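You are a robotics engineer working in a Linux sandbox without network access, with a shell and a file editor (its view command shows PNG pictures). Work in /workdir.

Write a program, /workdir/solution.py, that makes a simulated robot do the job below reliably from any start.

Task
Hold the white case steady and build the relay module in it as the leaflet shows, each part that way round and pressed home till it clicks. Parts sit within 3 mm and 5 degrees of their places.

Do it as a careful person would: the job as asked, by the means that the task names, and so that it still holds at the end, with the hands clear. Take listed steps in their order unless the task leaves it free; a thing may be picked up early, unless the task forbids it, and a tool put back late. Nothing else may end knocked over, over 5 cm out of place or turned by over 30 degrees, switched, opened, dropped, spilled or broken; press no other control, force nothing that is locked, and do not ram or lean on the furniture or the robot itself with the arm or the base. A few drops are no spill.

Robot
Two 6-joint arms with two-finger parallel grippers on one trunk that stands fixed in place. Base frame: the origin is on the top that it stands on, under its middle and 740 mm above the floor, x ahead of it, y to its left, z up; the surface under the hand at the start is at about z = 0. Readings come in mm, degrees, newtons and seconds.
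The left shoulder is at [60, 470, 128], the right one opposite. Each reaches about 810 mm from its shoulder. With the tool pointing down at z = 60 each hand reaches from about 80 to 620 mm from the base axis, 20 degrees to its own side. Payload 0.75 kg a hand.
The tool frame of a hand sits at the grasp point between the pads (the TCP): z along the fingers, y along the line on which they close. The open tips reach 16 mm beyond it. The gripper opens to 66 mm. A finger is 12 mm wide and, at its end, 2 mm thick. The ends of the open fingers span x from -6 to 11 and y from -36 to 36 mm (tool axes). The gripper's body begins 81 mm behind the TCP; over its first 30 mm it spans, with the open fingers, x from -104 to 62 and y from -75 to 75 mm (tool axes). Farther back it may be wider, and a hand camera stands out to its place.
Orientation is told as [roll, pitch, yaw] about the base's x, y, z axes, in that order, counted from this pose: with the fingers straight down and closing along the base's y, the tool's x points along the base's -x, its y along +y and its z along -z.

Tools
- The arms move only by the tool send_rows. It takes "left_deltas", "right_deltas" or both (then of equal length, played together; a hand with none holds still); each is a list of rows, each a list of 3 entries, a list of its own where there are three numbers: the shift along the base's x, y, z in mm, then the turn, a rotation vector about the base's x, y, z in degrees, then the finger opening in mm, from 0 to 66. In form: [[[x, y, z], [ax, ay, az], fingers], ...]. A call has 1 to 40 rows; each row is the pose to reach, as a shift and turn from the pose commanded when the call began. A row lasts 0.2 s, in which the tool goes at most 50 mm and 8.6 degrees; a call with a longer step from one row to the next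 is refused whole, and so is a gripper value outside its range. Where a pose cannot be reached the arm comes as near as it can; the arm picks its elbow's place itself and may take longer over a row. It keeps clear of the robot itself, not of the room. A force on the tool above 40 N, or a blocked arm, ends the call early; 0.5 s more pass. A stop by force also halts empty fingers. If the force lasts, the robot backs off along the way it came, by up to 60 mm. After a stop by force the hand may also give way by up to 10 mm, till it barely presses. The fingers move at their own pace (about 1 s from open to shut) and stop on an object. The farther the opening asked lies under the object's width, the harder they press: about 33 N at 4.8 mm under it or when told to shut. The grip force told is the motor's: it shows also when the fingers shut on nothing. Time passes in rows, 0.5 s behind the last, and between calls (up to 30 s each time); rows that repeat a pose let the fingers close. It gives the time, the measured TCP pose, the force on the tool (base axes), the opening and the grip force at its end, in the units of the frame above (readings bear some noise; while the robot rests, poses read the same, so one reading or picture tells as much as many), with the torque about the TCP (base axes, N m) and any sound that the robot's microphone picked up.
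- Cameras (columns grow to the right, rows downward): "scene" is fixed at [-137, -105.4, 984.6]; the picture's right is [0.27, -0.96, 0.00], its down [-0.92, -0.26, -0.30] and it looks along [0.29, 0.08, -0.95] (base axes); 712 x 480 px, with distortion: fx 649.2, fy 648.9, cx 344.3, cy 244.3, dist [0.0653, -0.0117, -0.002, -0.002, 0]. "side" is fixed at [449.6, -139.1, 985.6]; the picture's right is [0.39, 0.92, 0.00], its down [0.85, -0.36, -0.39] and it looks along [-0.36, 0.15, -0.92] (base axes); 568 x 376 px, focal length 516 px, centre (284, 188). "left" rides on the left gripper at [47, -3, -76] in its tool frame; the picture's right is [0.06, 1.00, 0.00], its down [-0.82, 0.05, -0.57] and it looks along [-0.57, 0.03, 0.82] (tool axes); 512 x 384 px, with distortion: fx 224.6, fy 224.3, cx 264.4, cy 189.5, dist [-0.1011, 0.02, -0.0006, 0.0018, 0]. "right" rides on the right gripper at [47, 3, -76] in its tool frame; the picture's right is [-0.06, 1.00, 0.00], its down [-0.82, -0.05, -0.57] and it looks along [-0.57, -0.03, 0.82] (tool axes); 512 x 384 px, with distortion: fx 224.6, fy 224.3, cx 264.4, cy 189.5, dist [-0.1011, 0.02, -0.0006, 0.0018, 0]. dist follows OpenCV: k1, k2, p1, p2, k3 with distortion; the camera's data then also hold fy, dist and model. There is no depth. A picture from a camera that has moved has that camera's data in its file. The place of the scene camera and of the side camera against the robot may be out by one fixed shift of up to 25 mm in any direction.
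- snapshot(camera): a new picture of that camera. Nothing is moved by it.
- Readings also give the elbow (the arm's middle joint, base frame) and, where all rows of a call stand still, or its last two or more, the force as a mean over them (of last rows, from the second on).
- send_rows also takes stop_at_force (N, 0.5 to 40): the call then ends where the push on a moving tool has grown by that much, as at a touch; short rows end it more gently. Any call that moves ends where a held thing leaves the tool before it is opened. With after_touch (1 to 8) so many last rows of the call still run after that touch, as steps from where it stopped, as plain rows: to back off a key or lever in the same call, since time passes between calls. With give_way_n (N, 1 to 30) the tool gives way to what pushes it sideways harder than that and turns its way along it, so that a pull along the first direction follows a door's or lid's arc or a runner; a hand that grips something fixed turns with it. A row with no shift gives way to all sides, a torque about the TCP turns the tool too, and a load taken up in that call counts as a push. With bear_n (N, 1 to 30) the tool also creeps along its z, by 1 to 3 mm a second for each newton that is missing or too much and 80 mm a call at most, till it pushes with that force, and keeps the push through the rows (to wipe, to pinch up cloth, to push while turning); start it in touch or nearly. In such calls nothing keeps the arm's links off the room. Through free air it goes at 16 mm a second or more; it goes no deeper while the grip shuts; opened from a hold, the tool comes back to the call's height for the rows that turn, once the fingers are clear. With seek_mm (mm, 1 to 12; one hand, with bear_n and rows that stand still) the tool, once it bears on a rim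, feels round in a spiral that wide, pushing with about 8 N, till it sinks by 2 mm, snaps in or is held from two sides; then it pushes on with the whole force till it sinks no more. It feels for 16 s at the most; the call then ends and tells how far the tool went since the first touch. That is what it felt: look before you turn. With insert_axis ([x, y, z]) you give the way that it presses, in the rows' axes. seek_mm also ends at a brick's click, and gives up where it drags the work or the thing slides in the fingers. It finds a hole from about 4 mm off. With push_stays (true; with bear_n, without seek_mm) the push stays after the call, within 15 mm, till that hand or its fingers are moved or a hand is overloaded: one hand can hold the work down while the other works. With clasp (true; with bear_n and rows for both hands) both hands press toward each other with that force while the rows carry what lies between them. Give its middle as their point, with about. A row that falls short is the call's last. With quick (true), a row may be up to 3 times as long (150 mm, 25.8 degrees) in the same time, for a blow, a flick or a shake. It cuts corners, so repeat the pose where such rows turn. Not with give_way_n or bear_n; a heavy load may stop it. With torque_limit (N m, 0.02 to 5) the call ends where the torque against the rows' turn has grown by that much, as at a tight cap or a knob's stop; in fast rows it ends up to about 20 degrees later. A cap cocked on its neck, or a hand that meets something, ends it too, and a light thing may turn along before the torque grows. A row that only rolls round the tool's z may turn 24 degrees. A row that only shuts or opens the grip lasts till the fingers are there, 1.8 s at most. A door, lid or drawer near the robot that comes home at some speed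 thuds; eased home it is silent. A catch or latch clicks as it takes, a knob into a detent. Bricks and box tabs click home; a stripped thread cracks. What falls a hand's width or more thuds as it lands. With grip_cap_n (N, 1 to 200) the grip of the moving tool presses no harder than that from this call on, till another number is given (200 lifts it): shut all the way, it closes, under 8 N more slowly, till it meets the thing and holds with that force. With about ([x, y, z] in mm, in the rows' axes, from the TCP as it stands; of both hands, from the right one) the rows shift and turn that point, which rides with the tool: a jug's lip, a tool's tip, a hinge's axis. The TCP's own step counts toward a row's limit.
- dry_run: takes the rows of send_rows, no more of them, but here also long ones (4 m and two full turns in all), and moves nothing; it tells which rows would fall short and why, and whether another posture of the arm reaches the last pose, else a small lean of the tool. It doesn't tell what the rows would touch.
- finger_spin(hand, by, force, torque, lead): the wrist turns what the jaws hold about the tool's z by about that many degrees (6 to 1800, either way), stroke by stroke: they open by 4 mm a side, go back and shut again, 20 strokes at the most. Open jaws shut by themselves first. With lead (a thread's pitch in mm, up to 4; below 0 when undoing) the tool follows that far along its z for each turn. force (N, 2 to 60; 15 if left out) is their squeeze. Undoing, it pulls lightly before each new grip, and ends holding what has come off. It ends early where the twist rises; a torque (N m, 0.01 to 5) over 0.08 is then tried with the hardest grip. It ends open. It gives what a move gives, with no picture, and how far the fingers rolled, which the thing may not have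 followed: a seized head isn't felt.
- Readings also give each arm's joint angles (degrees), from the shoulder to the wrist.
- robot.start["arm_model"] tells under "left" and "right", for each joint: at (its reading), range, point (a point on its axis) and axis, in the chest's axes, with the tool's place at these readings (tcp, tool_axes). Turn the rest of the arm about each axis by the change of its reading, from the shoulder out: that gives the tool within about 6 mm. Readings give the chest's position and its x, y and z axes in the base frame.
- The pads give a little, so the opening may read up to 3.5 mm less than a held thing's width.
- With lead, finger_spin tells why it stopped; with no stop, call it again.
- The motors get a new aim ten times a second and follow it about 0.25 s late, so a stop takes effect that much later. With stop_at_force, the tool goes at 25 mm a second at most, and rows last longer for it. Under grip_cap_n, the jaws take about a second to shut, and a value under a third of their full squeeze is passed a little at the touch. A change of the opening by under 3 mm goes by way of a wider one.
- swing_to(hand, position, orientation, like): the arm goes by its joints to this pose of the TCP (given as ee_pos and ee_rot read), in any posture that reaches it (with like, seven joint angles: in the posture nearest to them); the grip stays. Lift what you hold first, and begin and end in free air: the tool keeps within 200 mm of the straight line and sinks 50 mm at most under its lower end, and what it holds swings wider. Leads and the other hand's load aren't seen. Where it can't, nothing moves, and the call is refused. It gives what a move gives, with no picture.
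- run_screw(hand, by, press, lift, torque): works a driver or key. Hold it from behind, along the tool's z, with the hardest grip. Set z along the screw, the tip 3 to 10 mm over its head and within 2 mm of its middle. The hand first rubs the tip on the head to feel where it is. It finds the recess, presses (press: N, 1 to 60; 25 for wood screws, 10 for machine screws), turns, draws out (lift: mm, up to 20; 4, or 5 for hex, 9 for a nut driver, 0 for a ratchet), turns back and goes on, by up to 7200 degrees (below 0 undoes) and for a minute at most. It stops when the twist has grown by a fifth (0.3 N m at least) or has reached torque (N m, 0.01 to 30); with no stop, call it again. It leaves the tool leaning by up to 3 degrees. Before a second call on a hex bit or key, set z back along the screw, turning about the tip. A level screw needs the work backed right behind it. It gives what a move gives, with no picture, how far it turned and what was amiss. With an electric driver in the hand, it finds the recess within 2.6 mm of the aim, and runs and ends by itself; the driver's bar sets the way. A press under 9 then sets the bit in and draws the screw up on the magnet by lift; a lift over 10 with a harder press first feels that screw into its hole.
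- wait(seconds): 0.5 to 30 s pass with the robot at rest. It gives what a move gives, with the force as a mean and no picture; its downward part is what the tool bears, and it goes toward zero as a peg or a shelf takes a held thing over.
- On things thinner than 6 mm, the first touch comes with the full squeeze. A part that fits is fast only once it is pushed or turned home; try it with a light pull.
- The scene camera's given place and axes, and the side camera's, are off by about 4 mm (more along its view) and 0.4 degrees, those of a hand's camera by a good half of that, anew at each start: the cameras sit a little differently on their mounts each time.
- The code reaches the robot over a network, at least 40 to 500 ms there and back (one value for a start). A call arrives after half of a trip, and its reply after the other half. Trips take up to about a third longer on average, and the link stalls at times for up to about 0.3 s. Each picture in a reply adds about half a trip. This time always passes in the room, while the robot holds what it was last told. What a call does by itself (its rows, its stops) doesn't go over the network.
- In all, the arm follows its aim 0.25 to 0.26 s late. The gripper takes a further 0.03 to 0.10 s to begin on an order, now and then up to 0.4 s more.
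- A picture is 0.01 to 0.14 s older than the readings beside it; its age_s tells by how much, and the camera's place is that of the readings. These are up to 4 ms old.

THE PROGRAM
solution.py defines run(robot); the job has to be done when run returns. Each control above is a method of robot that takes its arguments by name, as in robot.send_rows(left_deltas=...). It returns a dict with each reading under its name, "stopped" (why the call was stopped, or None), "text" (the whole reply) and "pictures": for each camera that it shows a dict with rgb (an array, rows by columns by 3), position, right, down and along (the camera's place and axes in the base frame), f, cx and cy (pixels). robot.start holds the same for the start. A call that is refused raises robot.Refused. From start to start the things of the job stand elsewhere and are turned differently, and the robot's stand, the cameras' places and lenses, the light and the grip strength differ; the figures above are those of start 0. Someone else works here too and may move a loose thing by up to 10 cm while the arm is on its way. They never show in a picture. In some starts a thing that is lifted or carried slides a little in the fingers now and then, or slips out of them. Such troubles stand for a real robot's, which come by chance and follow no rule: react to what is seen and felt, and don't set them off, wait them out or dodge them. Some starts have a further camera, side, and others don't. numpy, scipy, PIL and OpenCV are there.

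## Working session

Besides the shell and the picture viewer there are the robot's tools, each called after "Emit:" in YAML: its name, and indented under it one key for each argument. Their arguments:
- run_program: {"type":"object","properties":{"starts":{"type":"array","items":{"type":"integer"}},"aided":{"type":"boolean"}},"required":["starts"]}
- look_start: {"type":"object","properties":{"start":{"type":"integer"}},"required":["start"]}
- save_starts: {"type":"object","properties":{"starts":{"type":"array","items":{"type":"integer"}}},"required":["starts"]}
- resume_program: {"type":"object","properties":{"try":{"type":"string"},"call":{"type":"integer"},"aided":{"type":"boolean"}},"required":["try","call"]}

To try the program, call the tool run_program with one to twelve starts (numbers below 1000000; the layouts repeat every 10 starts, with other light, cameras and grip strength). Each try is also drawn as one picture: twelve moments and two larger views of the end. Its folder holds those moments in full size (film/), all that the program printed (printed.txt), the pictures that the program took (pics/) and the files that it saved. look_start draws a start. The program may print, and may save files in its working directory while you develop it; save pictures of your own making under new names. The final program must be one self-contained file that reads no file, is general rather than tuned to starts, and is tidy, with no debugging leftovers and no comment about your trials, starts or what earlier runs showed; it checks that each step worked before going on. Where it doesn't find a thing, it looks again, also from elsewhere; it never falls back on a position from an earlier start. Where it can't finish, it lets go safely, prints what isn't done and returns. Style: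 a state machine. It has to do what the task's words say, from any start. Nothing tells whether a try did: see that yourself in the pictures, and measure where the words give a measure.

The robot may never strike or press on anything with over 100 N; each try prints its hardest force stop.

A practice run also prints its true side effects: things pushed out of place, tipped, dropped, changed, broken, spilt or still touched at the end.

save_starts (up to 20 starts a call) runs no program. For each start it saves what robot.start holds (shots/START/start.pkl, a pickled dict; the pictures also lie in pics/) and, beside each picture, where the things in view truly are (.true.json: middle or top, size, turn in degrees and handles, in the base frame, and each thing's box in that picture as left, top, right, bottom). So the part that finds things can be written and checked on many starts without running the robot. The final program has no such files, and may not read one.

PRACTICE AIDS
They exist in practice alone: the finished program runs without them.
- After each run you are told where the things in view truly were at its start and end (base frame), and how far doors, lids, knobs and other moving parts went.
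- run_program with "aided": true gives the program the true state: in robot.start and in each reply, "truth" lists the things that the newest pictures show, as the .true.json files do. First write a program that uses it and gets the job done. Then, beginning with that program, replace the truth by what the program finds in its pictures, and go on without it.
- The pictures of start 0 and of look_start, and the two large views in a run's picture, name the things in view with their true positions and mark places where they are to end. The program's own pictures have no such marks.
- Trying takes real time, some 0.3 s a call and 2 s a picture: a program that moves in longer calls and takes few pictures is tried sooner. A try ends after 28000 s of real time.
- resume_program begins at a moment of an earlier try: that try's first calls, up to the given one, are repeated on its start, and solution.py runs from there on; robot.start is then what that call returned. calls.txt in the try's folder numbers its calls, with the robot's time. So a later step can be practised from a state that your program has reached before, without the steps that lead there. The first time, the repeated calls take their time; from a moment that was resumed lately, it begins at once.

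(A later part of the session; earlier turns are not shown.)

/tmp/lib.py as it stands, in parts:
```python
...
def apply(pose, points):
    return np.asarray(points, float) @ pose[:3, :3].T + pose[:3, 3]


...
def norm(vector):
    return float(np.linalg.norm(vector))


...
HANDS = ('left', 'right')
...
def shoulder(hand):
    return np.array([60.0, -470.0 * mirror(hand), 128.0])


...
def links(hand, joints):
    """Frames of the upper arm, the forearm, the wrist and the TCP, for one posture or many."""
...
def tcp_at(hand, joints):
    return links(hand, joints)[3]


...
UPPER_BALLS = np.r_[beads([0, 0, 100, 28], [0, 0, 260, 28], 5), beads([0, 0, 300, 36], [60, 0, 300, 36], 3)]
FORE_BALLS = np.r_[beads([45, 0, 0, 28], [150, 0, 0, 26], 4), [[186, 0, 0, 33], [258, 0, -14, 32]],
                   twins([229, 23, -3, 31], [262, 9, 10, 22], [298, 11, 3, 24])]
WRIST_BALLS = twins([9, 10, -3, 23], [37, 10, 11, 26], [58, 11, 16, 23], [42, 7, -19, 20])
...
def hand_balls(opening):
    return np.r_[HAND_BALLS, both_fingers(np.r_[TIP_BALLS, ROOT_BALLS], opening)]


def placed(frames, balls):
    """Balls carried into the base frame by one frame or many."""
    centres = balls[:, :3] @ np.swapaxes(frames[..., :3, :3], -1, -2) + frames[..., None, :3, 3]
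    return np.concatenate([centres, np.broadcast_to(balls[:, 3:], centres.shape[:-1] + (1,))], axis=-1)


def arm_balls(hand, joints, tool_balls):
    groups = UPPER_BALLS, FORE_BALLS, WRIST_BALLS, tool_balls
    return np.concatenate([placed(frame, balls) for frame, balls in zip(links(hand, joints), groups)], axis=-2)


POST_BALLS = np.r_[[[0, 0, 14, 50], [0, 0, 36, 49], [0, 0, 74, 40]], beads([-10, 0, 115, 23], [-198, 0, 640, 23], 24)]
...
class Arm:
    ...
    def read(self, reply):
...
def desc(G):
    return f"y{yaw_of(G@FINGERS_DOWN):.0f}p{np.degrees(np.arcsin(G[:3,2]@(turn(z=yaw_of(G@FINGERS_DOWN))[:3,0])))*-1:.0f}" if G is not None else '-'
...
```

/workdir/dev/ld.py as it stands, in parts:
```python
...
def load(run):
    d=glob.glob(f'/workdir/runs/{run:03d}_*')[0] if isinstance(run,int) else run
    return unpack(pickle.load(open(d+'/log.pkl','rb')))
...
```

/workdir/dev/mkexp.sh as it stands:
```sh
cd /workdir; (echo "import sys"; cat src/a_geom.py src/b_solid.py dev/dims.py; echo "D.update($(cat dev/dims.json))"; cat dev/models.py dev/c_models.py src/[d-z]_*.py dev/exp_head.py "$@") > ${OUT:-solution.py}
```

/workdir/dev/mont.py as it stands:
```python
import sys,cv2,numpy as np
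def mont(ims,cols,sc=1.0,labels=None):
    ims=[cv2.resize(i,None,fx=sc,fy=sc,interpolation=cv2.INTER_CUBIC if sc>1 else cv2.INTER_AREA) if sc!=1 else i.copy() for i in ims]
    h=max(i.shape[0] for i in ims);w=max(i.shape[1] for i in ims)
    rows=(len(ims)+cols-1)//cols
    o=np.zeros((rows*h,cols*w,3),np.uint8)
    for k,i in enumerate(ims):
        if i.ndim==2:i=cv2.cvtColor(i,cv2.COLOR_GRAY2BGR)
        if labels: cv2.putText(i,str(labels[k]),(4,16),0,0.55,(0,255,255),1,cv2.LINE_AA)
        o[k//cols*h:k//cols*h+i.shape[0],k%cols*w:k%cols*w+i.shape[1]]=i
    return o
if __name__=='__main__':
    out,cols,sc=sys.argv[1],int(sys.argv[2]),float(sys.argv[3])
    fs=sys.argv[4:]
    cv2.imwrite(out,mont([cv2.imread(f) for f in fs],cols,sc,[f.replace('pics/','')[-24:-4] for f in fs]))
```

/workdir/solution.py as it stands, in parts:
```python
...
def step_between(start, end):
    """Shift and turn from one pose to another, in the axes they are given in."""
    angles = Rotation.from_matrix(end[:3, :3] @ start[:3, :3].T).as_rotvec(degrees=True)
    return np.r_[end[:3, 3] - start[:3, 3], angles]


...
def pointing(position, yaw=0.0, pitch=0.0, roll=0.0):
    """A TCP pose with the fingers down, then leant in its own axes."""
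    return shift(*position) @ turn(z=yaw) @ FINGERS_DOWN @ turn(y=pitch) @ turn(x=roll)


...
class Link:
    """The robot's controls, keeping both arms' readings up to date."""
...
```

```bash
cd /workdir; for r in 027_start22 035_start16 035_start8; do f=runs/$r/trace.txt; echo "== $r"; grep -v "see \|rate " $f | grep -B9 -A3 "snap" | cut -c1-210 | tail -48; done
```

```text
== 027_start22
CK 275 (275) HOLD hood 525s
CK 286 (286) PICK hood 539s
CK 301 (301) ALIGN hood 583s
  offset 306 45.6 [0.1 0.2 0. ] [ 0.2 -0.2  0.1]
  offset 310 38.5 [-0. -0.  0.] [-0.1  0.1 -0. ]
CK 310 (310) PRESS hood 610s
  ! 312 ['heard: snap']
  offset 313 -0.6 [-1.3 -0.3  0. ] [0.  0.2 0.1]
CK 313 (313) RELEASE hood 619s
CK 317 (317) CHOOSE display 626s
  plan 16 take 16 display y180p-0 hold 16 y0p-45 x -99
CK 317 (317) HOLD display 626s
CK 332 (332) PICK display 640s
CK 343 (343) ALIGN display 658s
  offset 347 16.4 [-0.5 -0.1  0. ] [ 0.1 -0.4  0.1]
  offset 351 8.9 [-0.1 -0.2  0. ] [ 0.1 -0.7  0.3]
CK 351 (351) PRESS display 673s
  ! 353 ['heard: snap']
  offset 354 -0.0 [-2.   0.2  0. ] [0.4 0.4 0.1]
CK 354 (354) RELEASE display 681s
CK 358 (358) CHOOSE front plug 1 688s
--
CK 366 (366) CHOOSE front plug 1 698s
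  plan 10 take 10 plug 1 y-90p-6 hold 16 y-120p-44 x -31
CK 366 (366) HOLD front plug 1 699s
CK 367 (367) PICK front plug 1 704s
CK 376 (376) BRACE front plug 1 716s
CK 386 (386) ALIGN front plug 1 737s
  offset 390 16.2 [ 0.9  0.  -2.9] [-0.2 -0.2  0.1]
  offset 394 10.8 [ 0.5  0.  -0.1] [-0.1  0.  -0.4]
CK 394 (394) PRESS front plug 1 764s
  ! 397 ['heard: snap']
  offset 399 0.6 [0.2 0.  0.8] [ 0.3 -0.3 -0. ]
CK 399 (399) RELEASE front plug 1 775s
CK 402 (402) CHOOSE front plug 2 781s
  plan 16 take 16 plug 2 y-90p-0 hold 16 y-90p-44 x 37
CK 402 (402) HOLD front plug 2 782s
CK 405 (405) PICK front plug 2 789s
CK 414 (414) BRACE front plug 2 800s
CK 424 (424) ALIGN front plug 2 821s
  offset 428 15.7 [-0.5  0.  -0.2] [-0.  -0.1  0. ]
  offset 432 11.9 [ 0.8  0.  -1.5] [-0.1  0.2  0.3]
  offset 434 10.6 [-0.4  0.  -0.2] [0.1 0.5 0. ]
CK 434 (434) PRESS front plug 2 857s
  ! 437 ['heard: snap']
  offset 439 0.6 [ 0.2  0.  -1.2] [ 0.2 -0.7 -0.3]
CK 439 (439) RELEASE front plug 2 874s
CK 442 (442) CHOOSE back plug 1 880s
== 035_start16
CK 22 (22) HOLD board 52s
CK 32 (32) PICK board 63s
CK 46 (46) ALIGN board 95s
  offset 50 14.1 [0.8 1.5 0. ] [0.4 0.  0.1]
  offset 54 7.6 [-1.  -1.3  0. ] [ 0.6  0.2 -0.9]
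  offset 57 9.3 [0.7 0.7 0. ] [-0.2 -0.2  0.3]
  offset 59 9.4 [0.  0.3 0. ] [-0.1 -0.   0.3]
CK 59 (59) PRESS board 124s
  offset 59 9.4 [0.  0.3 0. ] [-0.1 -0.   0.3]
  ! 61 ['heard: snap']
  offset 62 0.8 [-0.5 -0.4  0. ] [-1.   0.1  0.3]
CK 62 (62) RELEASE board 133s
CK 66 (66) CHOOSE board 140s
== 035_start8
CK 26 (26) HOLD board 59s
CK 37 (37) PICK board 75s
CK 50 (50) ALIGN board 109s
  offset 54 16.3 [ 1.8 -0.7  0. ] [ 0.3 -0.2 -0.4]
  offset 58 10.0 [0.9 0.4 0. ] [ 0.2 -0.4  0.2]
  offset 62 10.1 [0.7 0.5 0. ] [ 0.3 -0.3  0.2]
  offset 64 9.8 [0.5 0.2 0. ] [ 0.2 -0.   0.1]
CK 64 (64) PRESS board 136s
  offset 64 9.8 [0.5 0.2 0. ] [ 0.2 -0.   0.1]
  ! 66 ['heard: snap']
  offset 67 0.3 [ 0.7 -0.4  0. ] [-1.3 -0.7  0.7]
CK 67 (67) RELEASE board 143s
CK 71 (71) CHOOSE board 150s
--
  offset 132 9.0 [1.  0.  0.1] [-0.1 -0.3  0. ]
  offset 134 7.0 [ 0.3  0.  -0.3] [ 0.4 -0.1  0.2]
  offset 134 7.0 [ 0.3  0.  -0.3] [ 0.4 -0.1  0.2]
>before F3.5 right #134 case [167.6 -23.5  -0.9] -91.4 tilt 0.2 L [168.2  75.6  20.2] -94.0 23.8 [ 6.  -0.5 28.2] R [-9.2  5.6  6.5] gap 7.0 [ 0.3  0.  -0.3] [ 0.4 -0.1  0.2] 1 0
  offset 134 7.0 [ 0.3  0.  -0.3] [ 0.4 -0.1  0.2]
  offset 136 5.6 [ 0.2  0.  -0.4] [ 1.1 -0.1 -1.2]
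  offset 136 5.6 [ 0.2  0.  -0.4] [ 1.1 -0.1 -1.2]
>before F5 right #136 case [170.4 -23.   -0.8] -89.8 tilt 0.3 L [168.1  77.2  18.9] -95.2 24.3 [11.1 -1.8 21.6] R [-15.   -2.5   3.7] gap 5.6 [ 0.2  0.  -0.4] [ 1.1 -0.1 -1.2] 1 0
  offset 136 5.6 [ 0.2  0.  -0.4] [ 1.1 -0.1 -1.2]
  ! 137 ['heard: snap']
  offset 138 1.3 [ 1.9  0.  -1.7] [ 1.8 -0.3 -1. ]
  offset 138 1.3 [ 1.9  0.  -1.7] [ 1.8 -0.3 -1. ]
>before F6.5 right #138 case [173.7 -21.6   0.7] -87.6 tilt 0.5 L [167.6  78.1  17.7] -95.6 25.1 [17.1 -1.2 19.8] R [-21.   -5.9   5.8] gap 1.3 [ 1.9  0.  -1.7] [ 1.8 -0.3 -1. ] 2 0
```

```bash
cd /workdir; cat dev/plan_lib.py dev/plan_test.py; python - <<'E'
import json
D=json.load(open('dev/dims.json'));print({k:round(v,1) for k,v in D.items() if k.startswith(('f','ear','in_'))})
E
cat dev/dims.py | head -20; cat dev/ld.py; cat dev/replay.py
```

```text
import pickle,glob,json,time,sys
exec(open('/tmp/lib.py').read())
def all_truth(st):
    T={}
    for f in glob.glob(f'/workdir/shots/{st}/pics/*.true.json')+glob.glob(f'/workdir/shots/{st+10}/pics/*.true.json'):
        for t in json.load(open(f))['things']:
            if not any(u['name']==t['name'] and norm(np.subtract(u['centre'],t['centre']))<8 for u in T.values()):T[len(T)]=t
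    return list(T.values())
class R:pass
def desc(G):
    return f"y{yaw_of(G@FINGERS_DOWN):.0f}p{np.degrees(np.arcsin(G[:3,2]@(turn(z=yaw_of(G@FINGERS_DOWN))[:3,0])))*-1:.0f}" if G is not None else '-'
def mk(st):
    r=R();r.start=pickle.load(open(f'/workdir/shots/{st}/start.pkl','rb'));job=Job(r);from_truth(job,all_truth(st));return job
def plan_all(job,first=10,last=14):
    out=[];sc=[]
    for k,step in enumerate(STEPS[:last]):
        if k<first:job.things[step.name].put(job.case,step.home);continue
        parts=[job.things[step.name]] if step.name in job.things else [t for t in job.plugs if t.host is None]
        takes=sorted([o for p in parts for o in job.takes(step,p)],key=lambda o:-o.score);holds=job.holds(step)
        P=job.paired(takes,holds);sc.append(P.score)
        if P.take:out.append(f"{P.score:.0f}({P.take.score:.0f},{P.hold.score:.0f},{ball_gaps(P.take.balls,P.hold.balls).min():.0f}) {desc(P.take.grasp)} H{desc(P.hold.grasp)}@{P.hold.grasp[0,3]-step.home[0,3]:.0f}")
        else:out.append(f'none({len(takes)},{len(holds)})')
        (P.take.thing if P.take else parts[0]).put(job.case,step.home)
    return sc,' | '.join(out)
exec(open('plan_lib.py').read())
for st in eval(sys.argv[1]):
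    job=mk(st);out=[];t0=time.time();job.berth=job.case.pose().copy()
    while len(job.done)<14:
        try:s=Job.__dict__['on_choose'].__closure__[0].cell_contents(job)
        except Trouble as t:out.append(str(t));break
        if s is State.MAKE_ROOM:out.append(f'ROOM{step_between(job.berth,job.target[0])[[0,1,5]].round()} {job.target[1].hand} {job.target[1].score:.0f}');job.case.place=job.target[0];job.hold=None
        elif s is State.RELAY:out.append(f'RELAY{to_twist(job.target[0])[[0,1,5]].round()} {job.target[1].score:.0f}');job.target[1].thing.place=job.target[0];job.hold=None
        else:
            P=job.plan;out.append(f'{job.step.name[:3]} {P.score:.0f}'+(f'[{desc(P.take.grasp)} {desc(P.hold.grasp)} x{P.hold.grip.middle[0]} e{reachable(P.take.hand,job.case.pose()@job.step.home@P.take.grasp)[2]:.0f}]' if job.step.is_sideways else '')+('' if P.hold is job.hold else 'H'));job.hold=P.hold;job.part.put(job.case,job.step.home);job.done[job.step.name]=job.part;job.link.clicks+=1;job.rearranged=0
    print(st,' '.join(out),f'{time.time()-t0:.0f}s',flush=True)
{'f_x': 63, 'f_w': 3.4, 'f_l': 8.1, 'fin': 1.2, 'in_x': 77.0, 'in_y': 42.5, 'ear_x': 102.0, 'ear_y': 12.0, 'floor': 2.5, 'fus_w': 6.0, 'fus_l': 10.9, 'fus_h': 27.5, 'fus_f': 7.0, 'fus_fw': 3.2, 'fus_fl': 7.6, 'f_y0': 0, 'fa_x': 8.4, 'fa_z': 15.8, 'fb_x': -1.8, 'fb_z': 16.2, 'f_t': 0.9, 'fc_x': -25.4, 'fc_y': 6.3, 'fd_x': 21.0, 'fd_y': 4.0, 'fe_x': 21.6, 'fe_y': 31.6}
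D=dict(
 pcb_t=1.6,pcb_x=76.5,pcb_y=42.5,cham=11.,
 s_z=9.6,sl0=-72.5,sl1=-2.,sl_y=16.,rp0=-62.7,rpp=17.1,rp_w=4.85,rp_l=11.3,
 sr0=18.,sr1=71.5,sr_y=17.5,c_x=28.,c_w=5.9,c_l=13.3,r_x=47.3,r_w=2.6,r_l=14.,f_x=64.2,f_w=3.6,f_l=8.,p_z=3.,
 hs_x=7.5,hs_w=7.,hs_y=20.,hs_z=32.,hs_c=2.,fin=1.6,
 h_x0=-36.,h_x1=36.,h_w=13.5,h_y0=29.,h_y1=42.5,h_z=15.,hp_w=10.,hp_z0=4.,hp_z1=12.,hp_y=34.,
 case_x=80.,case_y=46.,in_x=77.,in_y=43.,ear_x=102.,ear_y=12.,floor=2.,rib_z=6.,rib_x=71.,rib_y=3.,led_y0=37.,led_y1=43.,led_x=77.,key=10.,hole_x=91.,hole_r=3.,
 hood_x=76.5,hood_y=28.,hood_z=48.,b0=-72.,b1=-55.5,v0=-45.,v1=-8.6,vy=0.,vp=4.,vw=.8,w0=20.8,w1=53.5,wy=10.,wz=42.,
 tray_x=100.,tray_y=52.,tray_z=12.,
 rel_w=6.35,rel_l=14.5,rel_h=32.,rel_f=7.,rel_fw=4.5,rel_fl=11.,
 con_w=8.,con_l=16.,con_h=29.,con_f=7.,con_fw=5.5,con_fl=13.,con_lw=5.5,con_ll=13.,
 rad_w=6.5,rad_l=16.,rad_h=33.,rad_f=7.,rad_fw=2.2,rad_fl=13.5,rad_lw=5.,rad_l0=-15.,rad_l1=4.,rad_d=10.,rad_r=3.,
 fus_w=6.,fus_l=11.,fus_h=28.,fus_f=7.,fus_fw=3.2,fus_fl=7.6,
 dis_x=26.,dis_y=19.,dis_h=19.,dis_f=7.,dis_fx=16.,dis_fy=9.5,sc_x=21.,sc_y0=-3.,sc_y1=15.,bt_x=14.,bt_y=-11.,bt_r=3.5,
 pl_w=11.,pl_h=13.,pl_b=-13.,pl_m=5.,pl_n=13.,pl_nw=9.5,pl_z0=2.5,pl_z1=10.5,pl_sy=-7.,pl_sp=5.,pl_sr=1.7,pl_hw=1.6,pl_h0=3.5,pl_h1=8.,
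 gap=66.,f_y0=0.,fa_x=7.5,fa_z=16.,fb_x=-4.,fb_z=14.,f_t=2.,fc_x=-22.,fc_y=4.,fd_x=21.,fd_y=4.,fe_x=21.,fe_y=38.,
 b_z=8.,so_z=12.4,ho_z=9.6,di_x=36.,di_y=0.,di_z=50.6,pg_y=47.3,pg_z=16.2,
 t_r0=-72.,t_rp=48.,t_ry=30.,t_my=-30.,t_rad=-75.,t_con=-31.,t_fus=7.,t_dis=67.,t_z=5.,
)
import pickle,glob,sys,cv2,numpy as np
from mont import mont
def load(run):
    d=glob.glob(f'/workdir/runs/{run:03d}_*')[0] if isinstance(run,int) else run
    return unpack(pickle.load(open(d+'/log.pkl','rb')))
def unpack(x):
    for n,k,r in x[1]:
        for p in r.get('pictures',{}).values():
            if p['rgb'].ndim<3:p['rgb']=cv2.imdecode(p['rgb'],1)
    return x
def pic(l,i): 
    return list(l[i][2]['pictures'].values())[0]
def bgr(p): return p['rgb'][...,::-1].copy()
"""offline: job+view at a snapshot call of a run"""
import pickle,glob,json,time,sys
exec(open('/tmp/lib.py').read())
from mont import mont
from ld import load
class Fake:
    def __init__(s,start):s.start=start;s.Refused=Exception;s.log=[];s.notes=[];s.base=0;s.t0=time.time()
def logof(run):return load(sorted(glob.glob(f'/workdir/runs/{run}*'))[0])
def at(run,call,ck):
    global REC
    s,l=logof(run);REC=r=Fake(s);job=restore(*ck)
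    for n,k,rep in l[:call]:
        if 'left_ee_pos' in rep:
            for a in job.arms.values():a.read(rep)
    if l[call-1][0]!='snapshot':return job,None
    r.snapshot=lambda camera:l[call-1][2]
    cam=l[call-1][1]['camera']
    if cam in HANDS:return job,job.look(job.arms[cam])
    v=job.snapshot(cam);v.eye=Eye(job.chart,cam,v.given);return job,v
def draw(view,fits,sc=1.5,gamma=.75):
    o=cv2.resize((255*(view.rgb[...,::-1]/255)**gamma).astype(np.uint8),None,fx=sc,fy=sc,interpolation=cv2.INTER_CUBIC)
    for f in fits:
        e=f.edges
        if e is None:continue
        a=view.project(apply(f.pose,e.points-e.halves*.5));b=view.project(apply(f.pose,e.points+e.halves*.5))
        for p,q,w in zip(a,b,e.weight):cv2.line(o,tuple(np.round(((p+.5)*sc-.5)*16).astype(int)),tuple(np.round(((q+.5)*sc-.5)*16).astype(int)),(0,255,255) if w>.45 else (0,0,255),1,cv2.LINE_AA,4)
    return o
```

```bash
cd /workdir; grep -h "out of reach" runs/036_*/trace.txt | grep "!" | cut -c1-330 | sed 's/! [0-9]* //' | sort | uniq -c | sort -rn | head -20; grep -n "out of reach" runs/036_*/trace.txt | grep "!" | awk -F: '{print $1}' | uniq -c
```

```text
      2   ["right hand out of reach, approached as far as the arm can: row 2 (row 2: the arm would meet the robot's body; short by 5.0 mm and 0.0 degrees)"]
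      2   ["right hand out of reach, approached as far as the arm can: row 2 (row 2: the arm would meet the robot's body; short by 4.0 mm and 0.0 degrees)"]
      1   ["right hand out of reach, approached as far as the arm can: row 5 (row 5: the arm would meet the robot's body; short by 8.0 mm and 0.0 degrees)"]
      1   ["right hand out of reach, approached as far as the arm can: row 5 (row 5: the arm would meet the robot's body; short by 5.0 mm and 0.0 degrees)"]
      1   ["right hand out of reach, approached as far as the arm can: row 5 (row 5: the arm would meet the robot's body; short by 3.0 mm and 0.0 degrees)"]
      1   ["right hand out of reach, approached as far as the arm can: row 4 (row 4: the arm would meet the robot's body; short by 9.0 mm and 0.0 degrees)"]
      1   ["right hand out of reach, approached as far as the arm can: row 4 (row 4: the arm would meet the robot's body; short by 17.0 mm and 1.0 degrees)"]
      1   ["right hand out of reach, approached as far as the arm can: row 4 (row 4: the arm would meet the robot's body; short by 13.0 mm and 0.0 degrees)"]
      1   ["right hand out of reach, approached as far as the arm can: row 4 (row 4: the arm would meet the robot's body; short by 10.0 mm and 0.0 degrees)"]
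      1   ["right hand out of reach, approached as far as the arm can: row 3 (row 3: the arm would meet the robot's body; short by 7.0 mm and 1.0 degrees)"]
      1   ["right hand out of reach, approached as far as the arm can: row 3 (row 3: the arm would meet the robot's body; short by 6.0 mm and 0.0 degrees)"]
      1   ["right hand out of reach, approached as far as the arm can: row 3 (row 3: the arm would meet the robot's body; short by 5.0 mm and 0.0 degrees)"]
      1   ["right hand out of reach, approached as far as the arm can: row 3 (row 3: the arm would meet the robot's body; short by 3.0 mm and 0.0 degrees)"]
      1   ["right hand out of reach, approached as far as the arm can: row 3 (row 3: the arm would meet the robot's body; short by 17.0 mm and 0.0 degrees)"]
      1   ["right hand out of reach, approached as far as the arm can: row 3 (row 3: the arm would meet the robot's body; short by 16.0 mm and 0.0 degrees)"]
      1   ["right hand out of reach, approached as far as the arm can: row 2 (row 2: the arm would meet the robot's body; short by 9.0 mm and 0.0 degrees)"]
      1   ["right hand out of reach, approached as far as the arm can: row 2 (row 2: the arm would meet the robot's body; short by 8.0 mm and 0.0 degrees)"]
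      1   ["right hand out of reach, approached as far as the arm can: row 2 (row 2: the arm would meet the robot's body; short by 10.0 mm and 0.0 degrees)"]
      1   ["right hand out of reach, approached as far as the arm can: row 1 (row 1: the arm would meet the robot's body; short by 6.0 mm and 1.0 degrees)"]
      1   ["right hand out of reach, approached as far as the arm can: row 1 (row 1: the arm would meet the robot's body; short by 5.0 mm and 1.0 degrees)"]
     10 runs/036_start30/trace.txt
      3 runs/036_start34/trace.txt
     10 runs/036_start36/trace.txt
      3 runs/036_start37/trace.txt
```

```bash
cd /workdir; OUT=/tmp/lib.py sh dev/mkexp.sh; cd dev; cat > q.py <<'E'
exec(open('/tmp/lib.py').read())
from ld import load
import pickle,glob
rows=[]
for d in sorted(glob.glob('/workdir/runs/036_*')+glob.glob('/workdir/runs/027_*')):
    s,l=pickle.load(open(d+'/log.pkl','rb'))
    for i,(n,k,r) in enumerate(l):
        if n!='send_rows':continue
        for h in HANDS:
            if h+'_deltas' not in k:continue
            j=np.delete(np.array(r[h+'_joint angles'],float),2)
            B=arm_balls(h,j,hand_balls(r[h+'_opening']))
            G=cdist(B[:,:3],POST_BALLS[:,:3])-POST_BALLS[:,3]-B[:,3:]
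            a,b=np.unravel_index(G.argmin(),G.shape)
            bad="robot's body" in r['text']
            if bad or G.min()<14:rows.append((bad,round(G.min()),d[-11:],i+1,h,a-len(UPPER_BALLS)-len(FORE_BALLS)-len(WRIST_BALLS),b,B[a].round(),tcp_at(h,j)[:3,3].round(),desc(tcp_at(h,j)),j.round()))
for r in sorted(rows,key=lambda r:r[:2]):print(*r)
E
timeout 250 python q.py | cut -c1-200 | awk 'NR%1==0' | tail -70
```

```text
False 13 036_start30 401 right 16 2 [ 46.  31. 111.  14.] [93. 56. 32.] y29p-2 [87. 40. 67. -3. 72. 59.]
False 13 036_start30 762 left 21 2 [  3. -54. 115.  15.] [143. -16.  77.] y-160p34 [ 92.  40.  66. -31.  90. -64.]
False 13 036_start30 772 left 21 2 [  3. -54. 115.  15.] [143. -16.  78.] y-160p34 [ 92.  39.  66. -31.  90. -63.]
False 13 036_start30 773 left 21 2 [  3. -54. 115.  15.] [143. -16.  78.] y-160p34 [ 92.  39.  66. -31.  90. -63.]
False 13 036_start30 785 left 13 4 [ 24.  -7. 165.  15.] [111.  48. 113.] y166p46 [103.  19. 100. -48.  76. -70.]
False 13 036_start30 824 left 13 2 [ -1.  57. 111.  15.] [108.  53.  74.] y134p56 [105.  13. 125. -81.  52. -56.]
False 13 036_start30 825 left 13 2 [ -1.  57. 111.  15.] [107.  53.  73.] y134p56 [105.  13. 125. -81.  51. -56.]
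False 13 036_start31 104 left 16 2 [ 52.  12. 115.  14.] [115.  10.  43.] y-2p-9 [ 87.  27.  88. -10.  65.  90.]
False 13 036_start31 203 right 6 2 [ 42.   7. 127.  15.] [111.  52.  48.] y96p-18 [85. 27. 89. -4. 45. -8.]
False 13 036_start31 230 right 37 2 [66. 12. 97. 18.] [112.  37.  49.] y96p-12 [85. 28. 86. -3. 54. -9.]
False 13 036_start31 459 right 19 3 [-26.  48. 120.  15.] [92. 68. 31.] y-175p12 [ 91.  43.  62. -13.  75. -90.]
False 13 036_start31 468 right 19 4 [-26.  49. 128.  15.] [92. 70. 39.] y-175p12 [ 91.  43.  61. -13.  76. -90.]
False 13 036_start31 471 right 19 4 [-24.  50. 127.  15.] [94. 70. 38.] y-175p12 [ 91.  43.  62. -13.  76. -90.]
False 13 036_start31 475 right 19 4 [-25.  50. 128.  15.] [93. 71. 39.] y-175p12 [ 91.  43.  61. -13.  76. -91.]
False 13 036_start31 481 right 19 4 [-26.  49. 127.  15.] [93. 70. 39.] y-175p13 [ 91.  43.  61. -13.  76. -91.]
False 13 036_start31 483 right 19 4 [-26.  49. 127.  15.] [93. 71. 40.] y-175p13 [ 91.  43.  61. -13.  76. -91.]
False 13 036_start31 508 right 19 4 [-26.  49. 126.  15.] [93. 69. 38.] y-175p13 [ 91.  43.  62. -13.  76. -90.]
False 13 036_start31 521 right 19 5 [-24.  51. 169.  15.] [96. 69. 82.] y-177p13 [ 91.  41.  57. -13.  82. -90.]
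False 13 036_start31 541 right 19 2 [-12.  52. 117.  15.] [108.  66.  29.] y-177p13 [ 90.  44.  62. -13.  76. -89.]
False 13 036_start31 685 right 19 2 [ -7.  57. 111.  15.] [124.  67.  39.] y-180p20 [ 90.  44.  60. -20.  78. -85.]
False 13 036_start31 689 right 19 2 [ -6.  57. 111.  15.] [124.  67.  39.] y-180p20 [ 90.  44.  61. -20.  77. -85.]
False 13 036_start31 698 right 19 2 [ -6.  57. 110.  15.] [125.  67.  38.] y180p20 [ 90.  44.  61. -21.  77. -84.]
False 13 036_start31 700 right 19 2 [ -7.  57. 110.  15.] [124.  67.  38.] y-180p20 [ 90.  44.  61. -21.  77. -84.]
False 13 036_start31 734 right 19 2 [ -6.  57. 111.  15.] [124.  68.  40.] y-180p20 [ 90.  44.  61. -21.  77. -85.]
False 13 036_start31 742 right 19 2 [ -7.  58. 109.  15.] [124.  68.  38.] y-180p20 [ 91.  44.  61. -21.  78. -84.]
False 13 036_start31 743 right 19 2 [ -7.  57. 110.  15.] [123.  67.  38.] y-180p20 [ 91.  44.  61. -21.  78. -84.]
False 13 036_start31 767 right 19 2 [ -5.  56. 111.  15.] [125.  67.  39.] y180p20 [ 90.  43.  62. -20.  76. -84.]
False 13 036_start31 1129 right 16 2 [ 46.  38. 104.  14.] [110.  57.  36.] y19p-13 [ 89.  39.  70. -14.  70.  75.]
False 13 036_start37 717 left 38 1 [ 56. -28.  42.   2.] [ 69. -52.  55.] y-168p-27 [ 79.  36.  74.  28.  70. -98.]
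False 13 036_start38 478 right 16 2 [38. 49. 99. 14.] [102.  44.  29.] y-6p-11 [ 90.  38.  72. -12.  70. 100.]
False 13 036_start38 557 right 16 2 [38. 49. 99. 14.] [102.  45.  28.] y-6p-11 [ 90.  38.  72. -12.  69. 100.]
False 14 036_start31 484 right -14 8 [ 16.  -4. 242.  31.] [78. 72. 38.] y-175p13 [ 93.  43.  62. -13.  75. -89.]
False 14 036_start31 500 right 19 4 [-32.  48. 123.  15.] [86. 69. 35.] y-175p12 [ 92.  43.  62. -13.  75. -90.]
False 14 036_start31 678 right 19 2 [ -5.  57. 112.  15.] [125.  67.  40.] y180p20 [ 90.  44.  61. -20.  77. -84.]
False 14 036_start31 687 right 19 2 [ -6.  57. 111.  15.] [124.  68.  39.] y-180p20 [ 90.  44.  61. -20.  77. -85.]
False 14 036_start31 726 right 19 2 [ -5.  58. 110.  15.] [125.  68.  37.] y180p20 [ 90.  44.  61. -20.  77. -84.]
False 14 036_start31 727 right 19 2 [ -5.  58. 111.  15.] [125.  68.  38.] y180p20 [ 90.  44.  61. -20.  77. -84.]
False 14 036_start31 737 right 19 2 [ -8.  57. 111.  15.] [123.  68.  39.] y-180p20 [ 91.  44.  61. -21.  77. -84.]
False 14 036_start31 739 right 19 2 [ -7.  58. 110.  15.] [123.  69.  38.] y-180p20 [ 91.  44.  60. -21.  78. -84.]
False 14 036_start31 766 right 19 2 [ -7.  57. 111.  15.] [123.  67.  38.] y180p20 [ 90.  44.  61. -20.  77. -84.]
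False 14 036_start31 769 right 19 2 [ -2.  56. 113.  15.] [129.  67.  41.] y180p20 [ 90.  43.  62. -20.  77. -85.]
False 14 036_start31 771 right 19 2 [ -2.  56. 114.  15.] [129.  67.  41.] y-180p20 [ 90.  43.  62. -20.  77. -85.]
False 14 036_start31 1130 right 16 2 [ 48.  37. 104.  14.] [111.  57.  36.] y19p-13 [ 89.  39.  70. -13.  70.  75.]
False 14 036_start31 1131 right 16 2 [ 48.  38. 104.  14.] [111.  57.  36.] y19p-13 [ 89.  38.  70. -13.  69.  75.]
True 0 036_start30 782 left 13 3 [ 24. -10. 130.  15.] [111.  43.  76.] y168p47 [103.  23. 102. -51.  70. -64.]
True 4 036_start34 565 right 13 4 [-53. -21. 128.  15.] [-32. -92.  40.] y-20p-32 [116.  28.  94. -25.  82. 144.]
True 15 036_start37 735 right 38 1 [ 61. -23.  40.   2.] [ 71. -41.  52.] y-167p-22 [  79.   25.   92.   22.   72. -122.]
True 17 036_start34 576 right 38 1 [  2. -64.  56.   2.] [  3. -86.  68.] y159p-38 [  80.   10.  118.   48.   55. -108.]
True 18 036_start37 715 left 38 1 [ 59. -35.  42.   2.] [ 70. -52.  56.] y-167p-27 [ 79.  36.  74.  28.  70. -98.]
True 18 036_start37 725 left 38 1 [ 56. -39.  36.   2.] [ 66. -57.  50.] y-170p-26 [  80.   37.   74.   28.   68. -100.]
True 19 036_start34 587 right 38 1 [ -2. -67.  55.   2.] [ -1. -88.  66.] y157p-38 [  81.   10.  120.   49.   53. -108.]
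True 185 036_start36 611 right 7 2 [   8. -232.  136.   15.] [  12. -299.   44.] y170p3 [108. -21. 149.  -3.  54. -60.]
True 189 036_start36 572 right 6 2 [   9. -234.  141.   15.] [  18. -301.   49.] y-11p-7 [111. -21. 149.  -7.  56. 126.]
True 194 036_start36 631 right 7 2 [  23. -235.  151.   15.] [  15. -302.   58.] y170p-4 [100. -26. 150.   5.  56. -73.]
True 197 036_start36 552 right 6 2 [  17. -239.  154.   15.] [  18. -305.   60.] y-10p-1 [106. -26. 149.  -1.  58. 116.]
True 199 036_start36 650 right 7 2 [  37. -237.  157.   15.] [  19. -302.   64.] y170p-11 [ 91. -28. 150.  13.  57. -85.]
True 201 036_start36 709 right 6 2 [  38. -239.  158.   15.] [  24. -303.   64.] y-10p7 [ 94. -28. 150.   8.  58. 100.]
True 204 036_start36 591 right 7 2 [  51. -239.  160.   15.] [  23. -302.   68.] y170p-17 [ 82. -28. 151.  20.  60. -98.]
True 211 036_start30 692 right 0 2 [  -8. -251.  164.   15.] [  -7. -327.   79.] y-144p-21 [  92.  -24.  147.   20.   70. -133.]
True 213 036_start36 670 right 7 2 [  67. -243.  164.   15.] [  29. -305.   75.] y170p-23 [  73.  -28.  151.   26.   64. -110.]
True 220 036_start36 728 right 7 2 [  83. -246.  165.   15.] [  36. -307.   79.] y170p-29 [  64.  -26.  151.   30.   69. -120.]
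True 221 036_start30 670 right 0 5 [ -21. -259.  171.   15.] [ -13. -330.   81.] y-144p-15 [  99.  -29.  148.   16.   68. -124.]
True 226 036_start36 689 right 7 2 [  99. -249.  158.   15.] [  43. -309.   77.] y169p-36 [  56.  -22.  151.   33.   72. -130.]
True 227 036_start30 747 right 13 6 [ -37. -264.  171.   15.] [ -17. -328.   78.] y35p6 [111. -31. 149.   7.  63.  73.]
True 227 036_start30 799 right 0 6 [ -33. -265.  173.   15.] [ -17. -330.   81.] y-144p-9 [ 107.  -31.  148.   10.   65. -113.]
True 228 036_start30 766 right 13 6 [ -40. -266.  171.   15.] [ -20. -329.   77.] y36p6 [112. -31. 149.   7.  63.  73.]
True 229 036_start30 647 right 0 6 [ -34. -267.  175.   15.] [ -18. -332.   82.] y-144p-9 [ 108.  -32.  148.   10.   65. -113.]
True 236 036_start30 712 right 0 6 [ -49. -274.  174.   15.] [ -25. -333.   80.] y-144p-4 [ 117.  -32.  149.    4.   63. -101.]
True 236 036_start30 818 right 0 6 [ -49. -274.  171.   15.] [ -26. -333.   77.] y-144p-3 [ 118.  -32.  149.    4.   62. -100.]
True 241 036_start30 611 right 13 6 [ -57. -278.  174.   15.] [ -25. -334.   78.] y37p-2 [124. -32. 149.  -2.  62.  88.]
```

```bash
cd /workdir/dev; cat > q.py <<'E'
exec(open('/tmp/lib.py').read())
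import pickle,glob
rows=[]
for d in sorted(glob.glob('/workdir/runs/036_*')+glob.glob('/workdir/runs/027_*')):
    s,l=pickle.load(open(d+'/log.pkl','rb'))
    for i,(n,k,r) in enumerate(l):
        if n!='send_rows':continue
        for h in HANDS:
            if h+'_deltas' not in k:continue
            j=np.delete(np.array(r[h+'_joint angles'],float),2)
            T=tcp_at(h,j);B=placed(T,hand_balls(r[h+'_opening']));S=shoulder(h)
            bad="robot's body" in r['text']
            W=links(h,j)[2][:3,3]
            g=(np.linalg.norm(B[:,:3]-S,axis=1)-B[:,3]).min()
            ax=min(norm(apply(T,[0,0,-z])-S) for z in range(0,200,5))
            if j[2]>143:rows.append((round(ax),bad,d[-11:],i+1,h,'hand',round(g),'wrist',round(norm(W-S)),'tcp',round(norm(T[:3,3]-S)),'op',round(r[h+'_opening']),desc(T),j.round()))
rows.sort(key=lambda r:r[0])
for r in rows:
    if r[1] or r[3]%3==0 or r[0]<175:print(*r)
E
timeout 250 python q.py | cut -c1-200 | head -70; grep -n -B8 -A3 "! 552 " ../runs/036_start36/trace.txt | cut -c1-200
```

```text
159 False 036_start30 645 right hand 87 wrist 223 tcp 165 op 66 y-144p-9 [ 107.  -32.  148.   10.   66. -113.]
159 True 036_start30 647 right hand 90 wrist 221 tcp 165 op 36 y-144p-9 [ 108.  -32.  148.   10.   65. -113.]
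159 False 036_start30 649 right hand 90 wrist 221 tcp 165 op 50 y-144p-9 [ 108.  -32.  148.   10.   65. -113.]
159 True 036_start30 670 right hand 92 wrist 224 tcp 165 op 36 y-144p-15 [  99.  -29.  148.   16.   68. -124.]
159 False 036_start30 672 right hand 92 wrist 224 tcp 165 op 50 y-144p-15 [  99.  -29.  148.   16.   68. -123.]
159 False 036_start30 801 right hand 90 wrist 221 tcp 166 op 50 y-144p-10 [ 107.  -31.  148.   10.   65. -113.]
159 False 036_start36 687 right hand 86 wrist 212 tcp 170 op 66 y168p-36 [  56.  -21.  150.   33.   72. -129.]
159 True 036_start36 689 right hand 85 wrist 210 tcp 170 op 36 y169p-36 [  56.  -22.  151.   33.   72. -130.]
159 False 036_start36 691 right hand 85 wrist 210 tcp 170 op 50 y169p-35 [  56.  -22.  151.   33.   72. -130.]
159 False 036_start36 692 right hand 97 wrist 238 tcp 160 op 50 y169p-35 [  56.  -29.  145.   31.   83. -123.]
160 False 036_start30 609 right hand 87 wrist 221 tcp 167 op 66 y37p-2 [124. -34. 148.  -2.  64.  88.]
160 True 036_start30 611 right hand 89 wrist 217 tcp 168 op 36 y37p-2 [124. -32. 149.  -2.  62.  88.]
160 False 036_start30 613 right hand 89 wrist 216 tcp 169 op 50 y36p-2 [124. -32. 149.  -2.  62.  89.]
160 False 036_start30 668 right hand 89 wrist 225 tcp 165 op 66 y-144p-15 [  99.  -29.  148.   15.   68. -123.]
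160 True 036_start30 712 right hand 89 wrist 219 tcp 168 op 36 y-144p-4 [ 117.  -32.  149.    4.   63. -101.]
160 False 036_start30 714 right hand 88 wrist 218 tcp 168 op 50 y-144p-4 [ 117.  -32.  149.    4.   63. -101.]
160 True 036_start30 799 right hand 90 wrist 222 tcp 166 op 36 y-144p-9 [ 107.  -31.  148.   10.   65. -113.]
160 False 036_start36 726 right hand 87 wrist 213 tcp 171 op 66 y170p-29 [  63.  -26.  150.   30.   70. -121.]
160 True 036_start36 728 right hand 85 wrist 210 tcp 172 op 36 y170p-29 [  64.  -26.  151.   30.   69. -120.]
160 False 036_start36 730 right hand 84 wrist 209 tcp 172 op 50 y170p-29 [  64.  -26.  151.   30.   68. -120.]
161 True 036_start30 692 right hand 96 wrist 229 tcp 166 op 36 y-144p-21 [  92.  -24.  147.   20.   70. -133.]
161 False 036_start30 694 right hand 96 wrist 228 tcp 166 op 50 y-144p-21 [  92.  -25.  147.   20.   70. -133.]
161 False 036_start30 710 right hand 89 wrist 223 tcp 167 op 66 y-144p-4 [ 117.  -33.  148.    4.   64. -101.]
161 False 036_start30 749 right hand 91 wrist 219 tcp 169 op 50 y36p6 [112. -31. 149.   7.  63.  73.]
161 False 036_start30 797 right hand 89 wrist 225 tcp 167 op 66 y-144p-10 [ 107.  -31.  148.   10.   66. -114.]
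161 False 036_start30 816 right hand 89 wrist 222 tcp 168 op 66 y-144p-4 [ 117.  -33.  148.    4.   64. -101.]
161 True 036_start30 818 right hand 88 wrist 217 tcp 170 op 36 y-144p-3 [ 118.  -32.  149.    4.   62. -100.]
161 False 036_start30 820 right hand 88 wrist 216 tcp 170 op 50 y-144p-3 [ 118.  -32.  149.    4.   62. -100.]
162 False 036_start30 690 right hand 91 wrist 229 tcp 166 op 66 y-144p-21 [  92.  -24.  147.   19.   70. -133.]
162 False 036_start30 745 right hand 89 wrist 224 tcp 169 op 66 y36p6 [111. -32. 148.   6.  64.  73.]
162 True 036_start30 747 right hand 91 wrist 220 tcp 170 op 36 y35p6 [111. -31. 149.   7.  63.  73.]
162 False 036_start30 764 right hand 89 wrist 223 tcp 169 op 66 y36p6 [111. -32. 148.   7.  64.  73.]
162 True 036_start30 766 right hand 91 wrist 219 tcp 170 op 36 y36p6 [112. -31. 149.   7.  63.  73.]
162 False 036_start30 768 right hand 90 wrist 219 tcp 170 op 50 y36p6 [112. -31. 149.   7.  63.  73.]
162 False 036_start36 668 right hand 88 wrist 215 tcp 172 op 66 y170p-23 [  71.  -30.  150.   25.   67. -110.]
162 True 036_start36 670 right hand 86 wrist 209 tcp 176 op 36 y170p-23 [  73.  -28.  151.   26.   64. -110.]
162 False 036_start36 672 right hand 86 wrist 209 tcp 176 op 50 y169p-23 [  73.  -28.  151.   26.   64. -110.]
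162 False 036_start36 673 right hand 100 wrist 239 tcp 163 op 50 y169p-23 [  73.  -34.  145.   24.   76. -104.]
162 False 036_start36 731 right hand 100 wrist 240 tcp 163 op 50 y170p-29 [  65.  -32.  144.   28.   80. -114.]
164 False 036_start36 594 right hand 102 wrist 238 tcp 167 op 50 y170p-17 [ 82. -35. 145.  18.  72. -93.]
166 False 036_start36 593 right hand 89 wrist 209 tcp 182 op 50 y170p-17 [ 83. -28. 151.  20.  60. -98.]
167 False 036_start36 589 right hand 93 wrist 220 tcp 176 op 66 y170p-17 [ 80. -31. 149.  19.  64. -99.]
167 True 036_start36 591 right hand 90 wrist 210 tcp 182 op 36 y170p-17 [ 82. -28. 151.  20.  60. -98.]
167 False 036_start36 712 right hand 108 wrist 244 tcp 168 op 50 y-11p7 [ 94. -34. 144.   8.  70. 102.]
168 False 036_start36 707 right hand 97 wrist 226 tcp 175 op 66 y-10p7 [ 93. -32. 148.   8.  63. 100.]
168 False 036_start36 711 right hand 92 wrist 213 tcp 182 op 50 y-10p7 [ 94. -28. 150.   8.  58. 100.]
169 True 036_start36 650 right hand 94 wrist 212 tcp 184 op 36 y170p-11 [ 91. -28. 150.  13.  57. -85.]
169 False 036_start36 652 right hand 93 wrist 211 tcp 184 op 50 y170p-11 [ 91. -28. 150.  13.  57. -85.]
169 True 036_start36 709 right hand 92 wrist 214 tcp 182 op 36 y-10p7 [ 94. -28. 150.   8.  58. 100.]
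170 False 036_start36 648 right hand 97 wrist 225 tcp 177 op 66 y170p-11 [ 89. -32. 148.  12.  63. -86.]
170 False 036_start36 653 right hand 108 wrist 243 tcp 172 op 50 y170p-11 [ 92. -33. 144.  12.  70. -82.]
171 False 036_start36 554 right hand 98 wrist 218 tcp 184 op 50 y-10p-1 [106. -26. 149.  -1.  58. 116.]
171 False 036_start36 575 right hand 113 wrist 246 tcp 173 op 50 y-11p-7 [111. -28. 143.  -6.  69. 124.]
171 False 036_start36 615 right hand 110 wrist 242 tcp 174 op 50 y170p4 [108. -28. 144.  -3.  67. -61.]
171 False 036_start36 634 right hand 109 wrist 243 tcp 173 op 50 y169p-4 [100. -32. 144.   4.  68. -71.]
172 True 036_start36 552 right hand 98 wrist 218 tcp 184 op 36 y-10p-1 [106. -26. 149.  -1.  58. 116.]
173 False 036_start36 550 right hand 105 wrist 234 tcp 178 op 66 y-10p-1 [106. -29. 146.  -1.  64. 116.]
173 True 036_start36 631 right hand 98 wrist 215 tcp 188 op 36 y170p-4 [100. -26. 150.   5.  56. -73.]
173 False 036_start36 633 right hand 98 wrist 214 tcp 187 op 50 y170p-4 [100. -26. 150.   5.  56. -73.]
174 False 036_start36 629 right hand 102 wrist 232 tcp 180 op 66 y169p-5 [ 98. -31. 146.   6.  63. -74.]
175 False 036_start34 318 right hand 101 wrist 199 tcp 204 op 52 y-83p3 [ 51. -22. 153.   2.  46. 133.]
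176 False 036_start31 669 right hand 98 wrist 194 tcp 211 op 21 y-15p11 [ 72. -18. 154.  17.  44.  74.]
177 False 036_start31 666 right hand 97 wrist 203 tcp 203 op 36 y-15p11 [ 71. -20. 152.  15.  49.  76.]
177 False 036_start34 321 right hand 115 wrist 228 tcp 186 op 37 y-82p3 [ 51. -30. 147.   2.  60. 132.]
178 True 036_start36 572 right hand 104 wrist 220 tcp 191 op 36 y-11p-7 [111. -21. 149.  -7.  56. 126.]
179 False 036_start36 570 right hand 113 wrist 246 tcp 181 op 66 y-10p-7 [112. -26. 143.  -6.  66. 125.]
179 False 036_start36 609 right hand 109 wrist 241 tcp 183 op 66 y169p1 [107. -28. 144.  -1.  64. -62.]
180 True 036_start36 611 right hand 106 wrist 217 tcp 196 op 36 y170p3 [108. -21. 149.  -3.  54. -60.]
183 False 036_start39 498 right hand 135 wrist 240 tcp 188 op 37 y83p3 [ 48. -26. 144.  -3.  63. -33.]
184 False 036_start38 699 right hand 111 wrist 199 tcp 222 op 36 y-13p8 [101. -18. 153.  10.  41. 107.]
547-  plan 13 take 16 plug 2 y-90p-0 hold 13 y-90p-45 x (-5, 17)
548-CK 540 (540) HOLD front plug 2 1212s
549-   rate 543 left case q 0.66 sup 0.80 at [213.  45.  -1.] -49 tilt 0.9
550-CK 549 (549) PICK front plug 2 1229s
551-   rate 551 right plug 2 q 0.78 sup 0.91 at [   6. -301.    1.] 82 tilt 0.6
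552-   rate 551 right plug 2 q 0.23 sup 0.36 at [   5. -301.  -14.] 174 tilt 0.9
553-   rate 551 right plug 2 q 0.55 sup 0.67 at [   7. -300.    5.] -98 tilt 6.5
554-   rate 551 right plug 2 q 0.21 sup 0.31 at [   6. -300.  -11.] -7 tilt 2.5
555:  ! 552 ["right hand out of reach, approached as far as the arm can: row 4 (row 4: the arm would meet the robot's body; short by 13.0 mm and 0.0 degrees)"]
556-PICK: the right arm was held up: out of reach
557-CK 552 (552) RECOVER front plug 2 1239s
558-CK 561 (561) CHOOSE front plug 2 1260s
```

```bash
cd /workdir; cat > dev/e20.py <<'E'
def main(r):
    link=Link(r);arm=link.arms['right'];S=shoulder('right');out=[]
    here=arm.read_pose
    def ask(poses,op=36):
        rows=[[s[:3].tolist(),s[3:].tolist(),op] for s in (step_between(here,p) for p in poses)]
        return r.r.dry_run(right_deltas=rows)['text']
    k=0
    for az,z,yaw,pitch,roll,op in [(az,z,0,0,0,36) for az in (60,110) for z in (20,50,80,120,160)]+[(110,20,yaw,0,0,36) for yaw in (-90,-45,45,90,135)]+[(110,20,0,p,0,36) for p in (-36,-24,-12,12,24)]+[(110,20,90,p,0,36) for p in (-30,-15,15)]+[(110,20,90,0,ro,36) for ro in (-20,-10,10,20)]+[(110,20,90,0,0,op) for op in (0,66)]:
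        d=np.array([np.cos(np.radians(az)),np.sin(np.radians(az)),0])
        poses=[pointing((*(S+d*rr)[:2],zz),az+yaw,pitch,roll) for rr,zz in [(330,150),(330,z)]+[(rr,z) for rr in range(240,109,-10)]]
        try:t=ask(poses,op)
        except r.Refused as e:t=str(e)
        out.append(((az,z,yaw,pitch,roll,op),t))
        if k<2:print((az,z,yaw,pitch,roll,op),t[:900])
        k+=1
    pickle.dump(out,open('dry.pkl','wb'))
E
sh dev/mkexp.sh dev/e20.py; cp solution.py /tmp/e20.py
```

```text
(no output)
```

Emit:
run_program:
  starts: [30]

```text
start 30: the program ran to its end; ended at 2 s after 29 calls; force stops 0; side effects: none; picture: runs/037_start30/film.png
truly, at the start (base frame, mm): white module case middle [167.0, 38.0, 7.0], turned -64.0 degrees; green relay board middle [55.0, 281.0, 28.0], turned -89.0 degrees; orange relay middle [203.0, -155.0, 21.0], turned -76.0 degrees; blue relay middle [226.0, -248.0, 21.0], turned -76.0 degrees; blue relay middle [215.0, -201.0, 21.0], turned -76.0 degrees; orange relay middle [238.0, -295.0, 21.0], turned -76.0 degrees; silver converter module middle [155.0, -208.0, 20.0], turned -76.0 degrees; red radio module middle [144.0, -165.0, 22.0], turned -76.0 degrees; yellow fuse middle [164.0, -245.0, 19.0], turned -76.0 degrees; grey module hood middle [224.0, 262.0, 24.0], turned -103.0 degrees; black display middle [178.0, -303.0, 15.0], turned -76.0 degrees; green terminal plug middle [-67.0, -113.0, 7.0], turned -80.0 degrees; green terminal plug middle [64.0, -202.0, 7.0], turned -64.0 degrees; green terminal plug middle [-2.0, -259.0, 7.0], turned 53.0 degrees; green terminal plug middle [-30.0, -343.0, 7.0], turned 121.0 degrees; leaflet middle [384.0, 120.0, 133.0], turned -90.0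 degrees
truly, at the end (base frame, mm): white module case middle [167.0, 38.0, 7.0], turned -64.0 degrees; green relay board middle [55.0, 281.0, 28.0], turned -89.0 degrees; orange relay middle [203.0, -155.0, 21.0], turned -76.0 degrees; blue relay middle [226.0, -248.0, 21.0], turned -76.0 degrees; blue relay middle [215.0, -201.0, 21.0], turned -76.0 degrees; orange relay middle [238.0, -295.0, 21.0], turned -76.0 degrees; silver converter module middle [155.0, -208.0, 20.0], turned -76.0 degrees; red radio module middle [144.0, -165.0, 22.0], turned -76.0 degrees; yellow fuse middle [164.0, -245.0, 19.0], turned -76.0 degrees; grey module hood middle [224.0, 262.0, 24.0], turned -103.0 degrees; black display middle [178.0, -303.0, 15.0], turned -76.0 degrees; green terminal plug middle [-67.0, -113.0, 7.0], turned -80.0 degrees; green terminal plug middle [64.0, -202.0, 7.0], turned -64.0 degrees; green terminal plug middle [-2.0, -259.0, 7.0], turned 53.0 degrees; green terminal plug middle [-30.0, -343.0, 7.0], turned 121.0 degrees; leaflet middle [384.0, 120.0, 133.0], turned -90.0 degrees
(60, 20, 0, 0, 0, 36) right hand would fall short: row 14, 15, 16 (row 14: the arm would meet the robot's body; short by 10.0 mm and 0.0 degrees; no clear posture reaches the last pose from here)
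(60, 50, 0, 0, 0, 36) right hand would fall short: row 15, 16 (row 15: the arm would meet the robot's body; short by 10.0 mm and 0.0 degrees; no clear posture reaches the last pose from here)
real 7s cpu 0s
```

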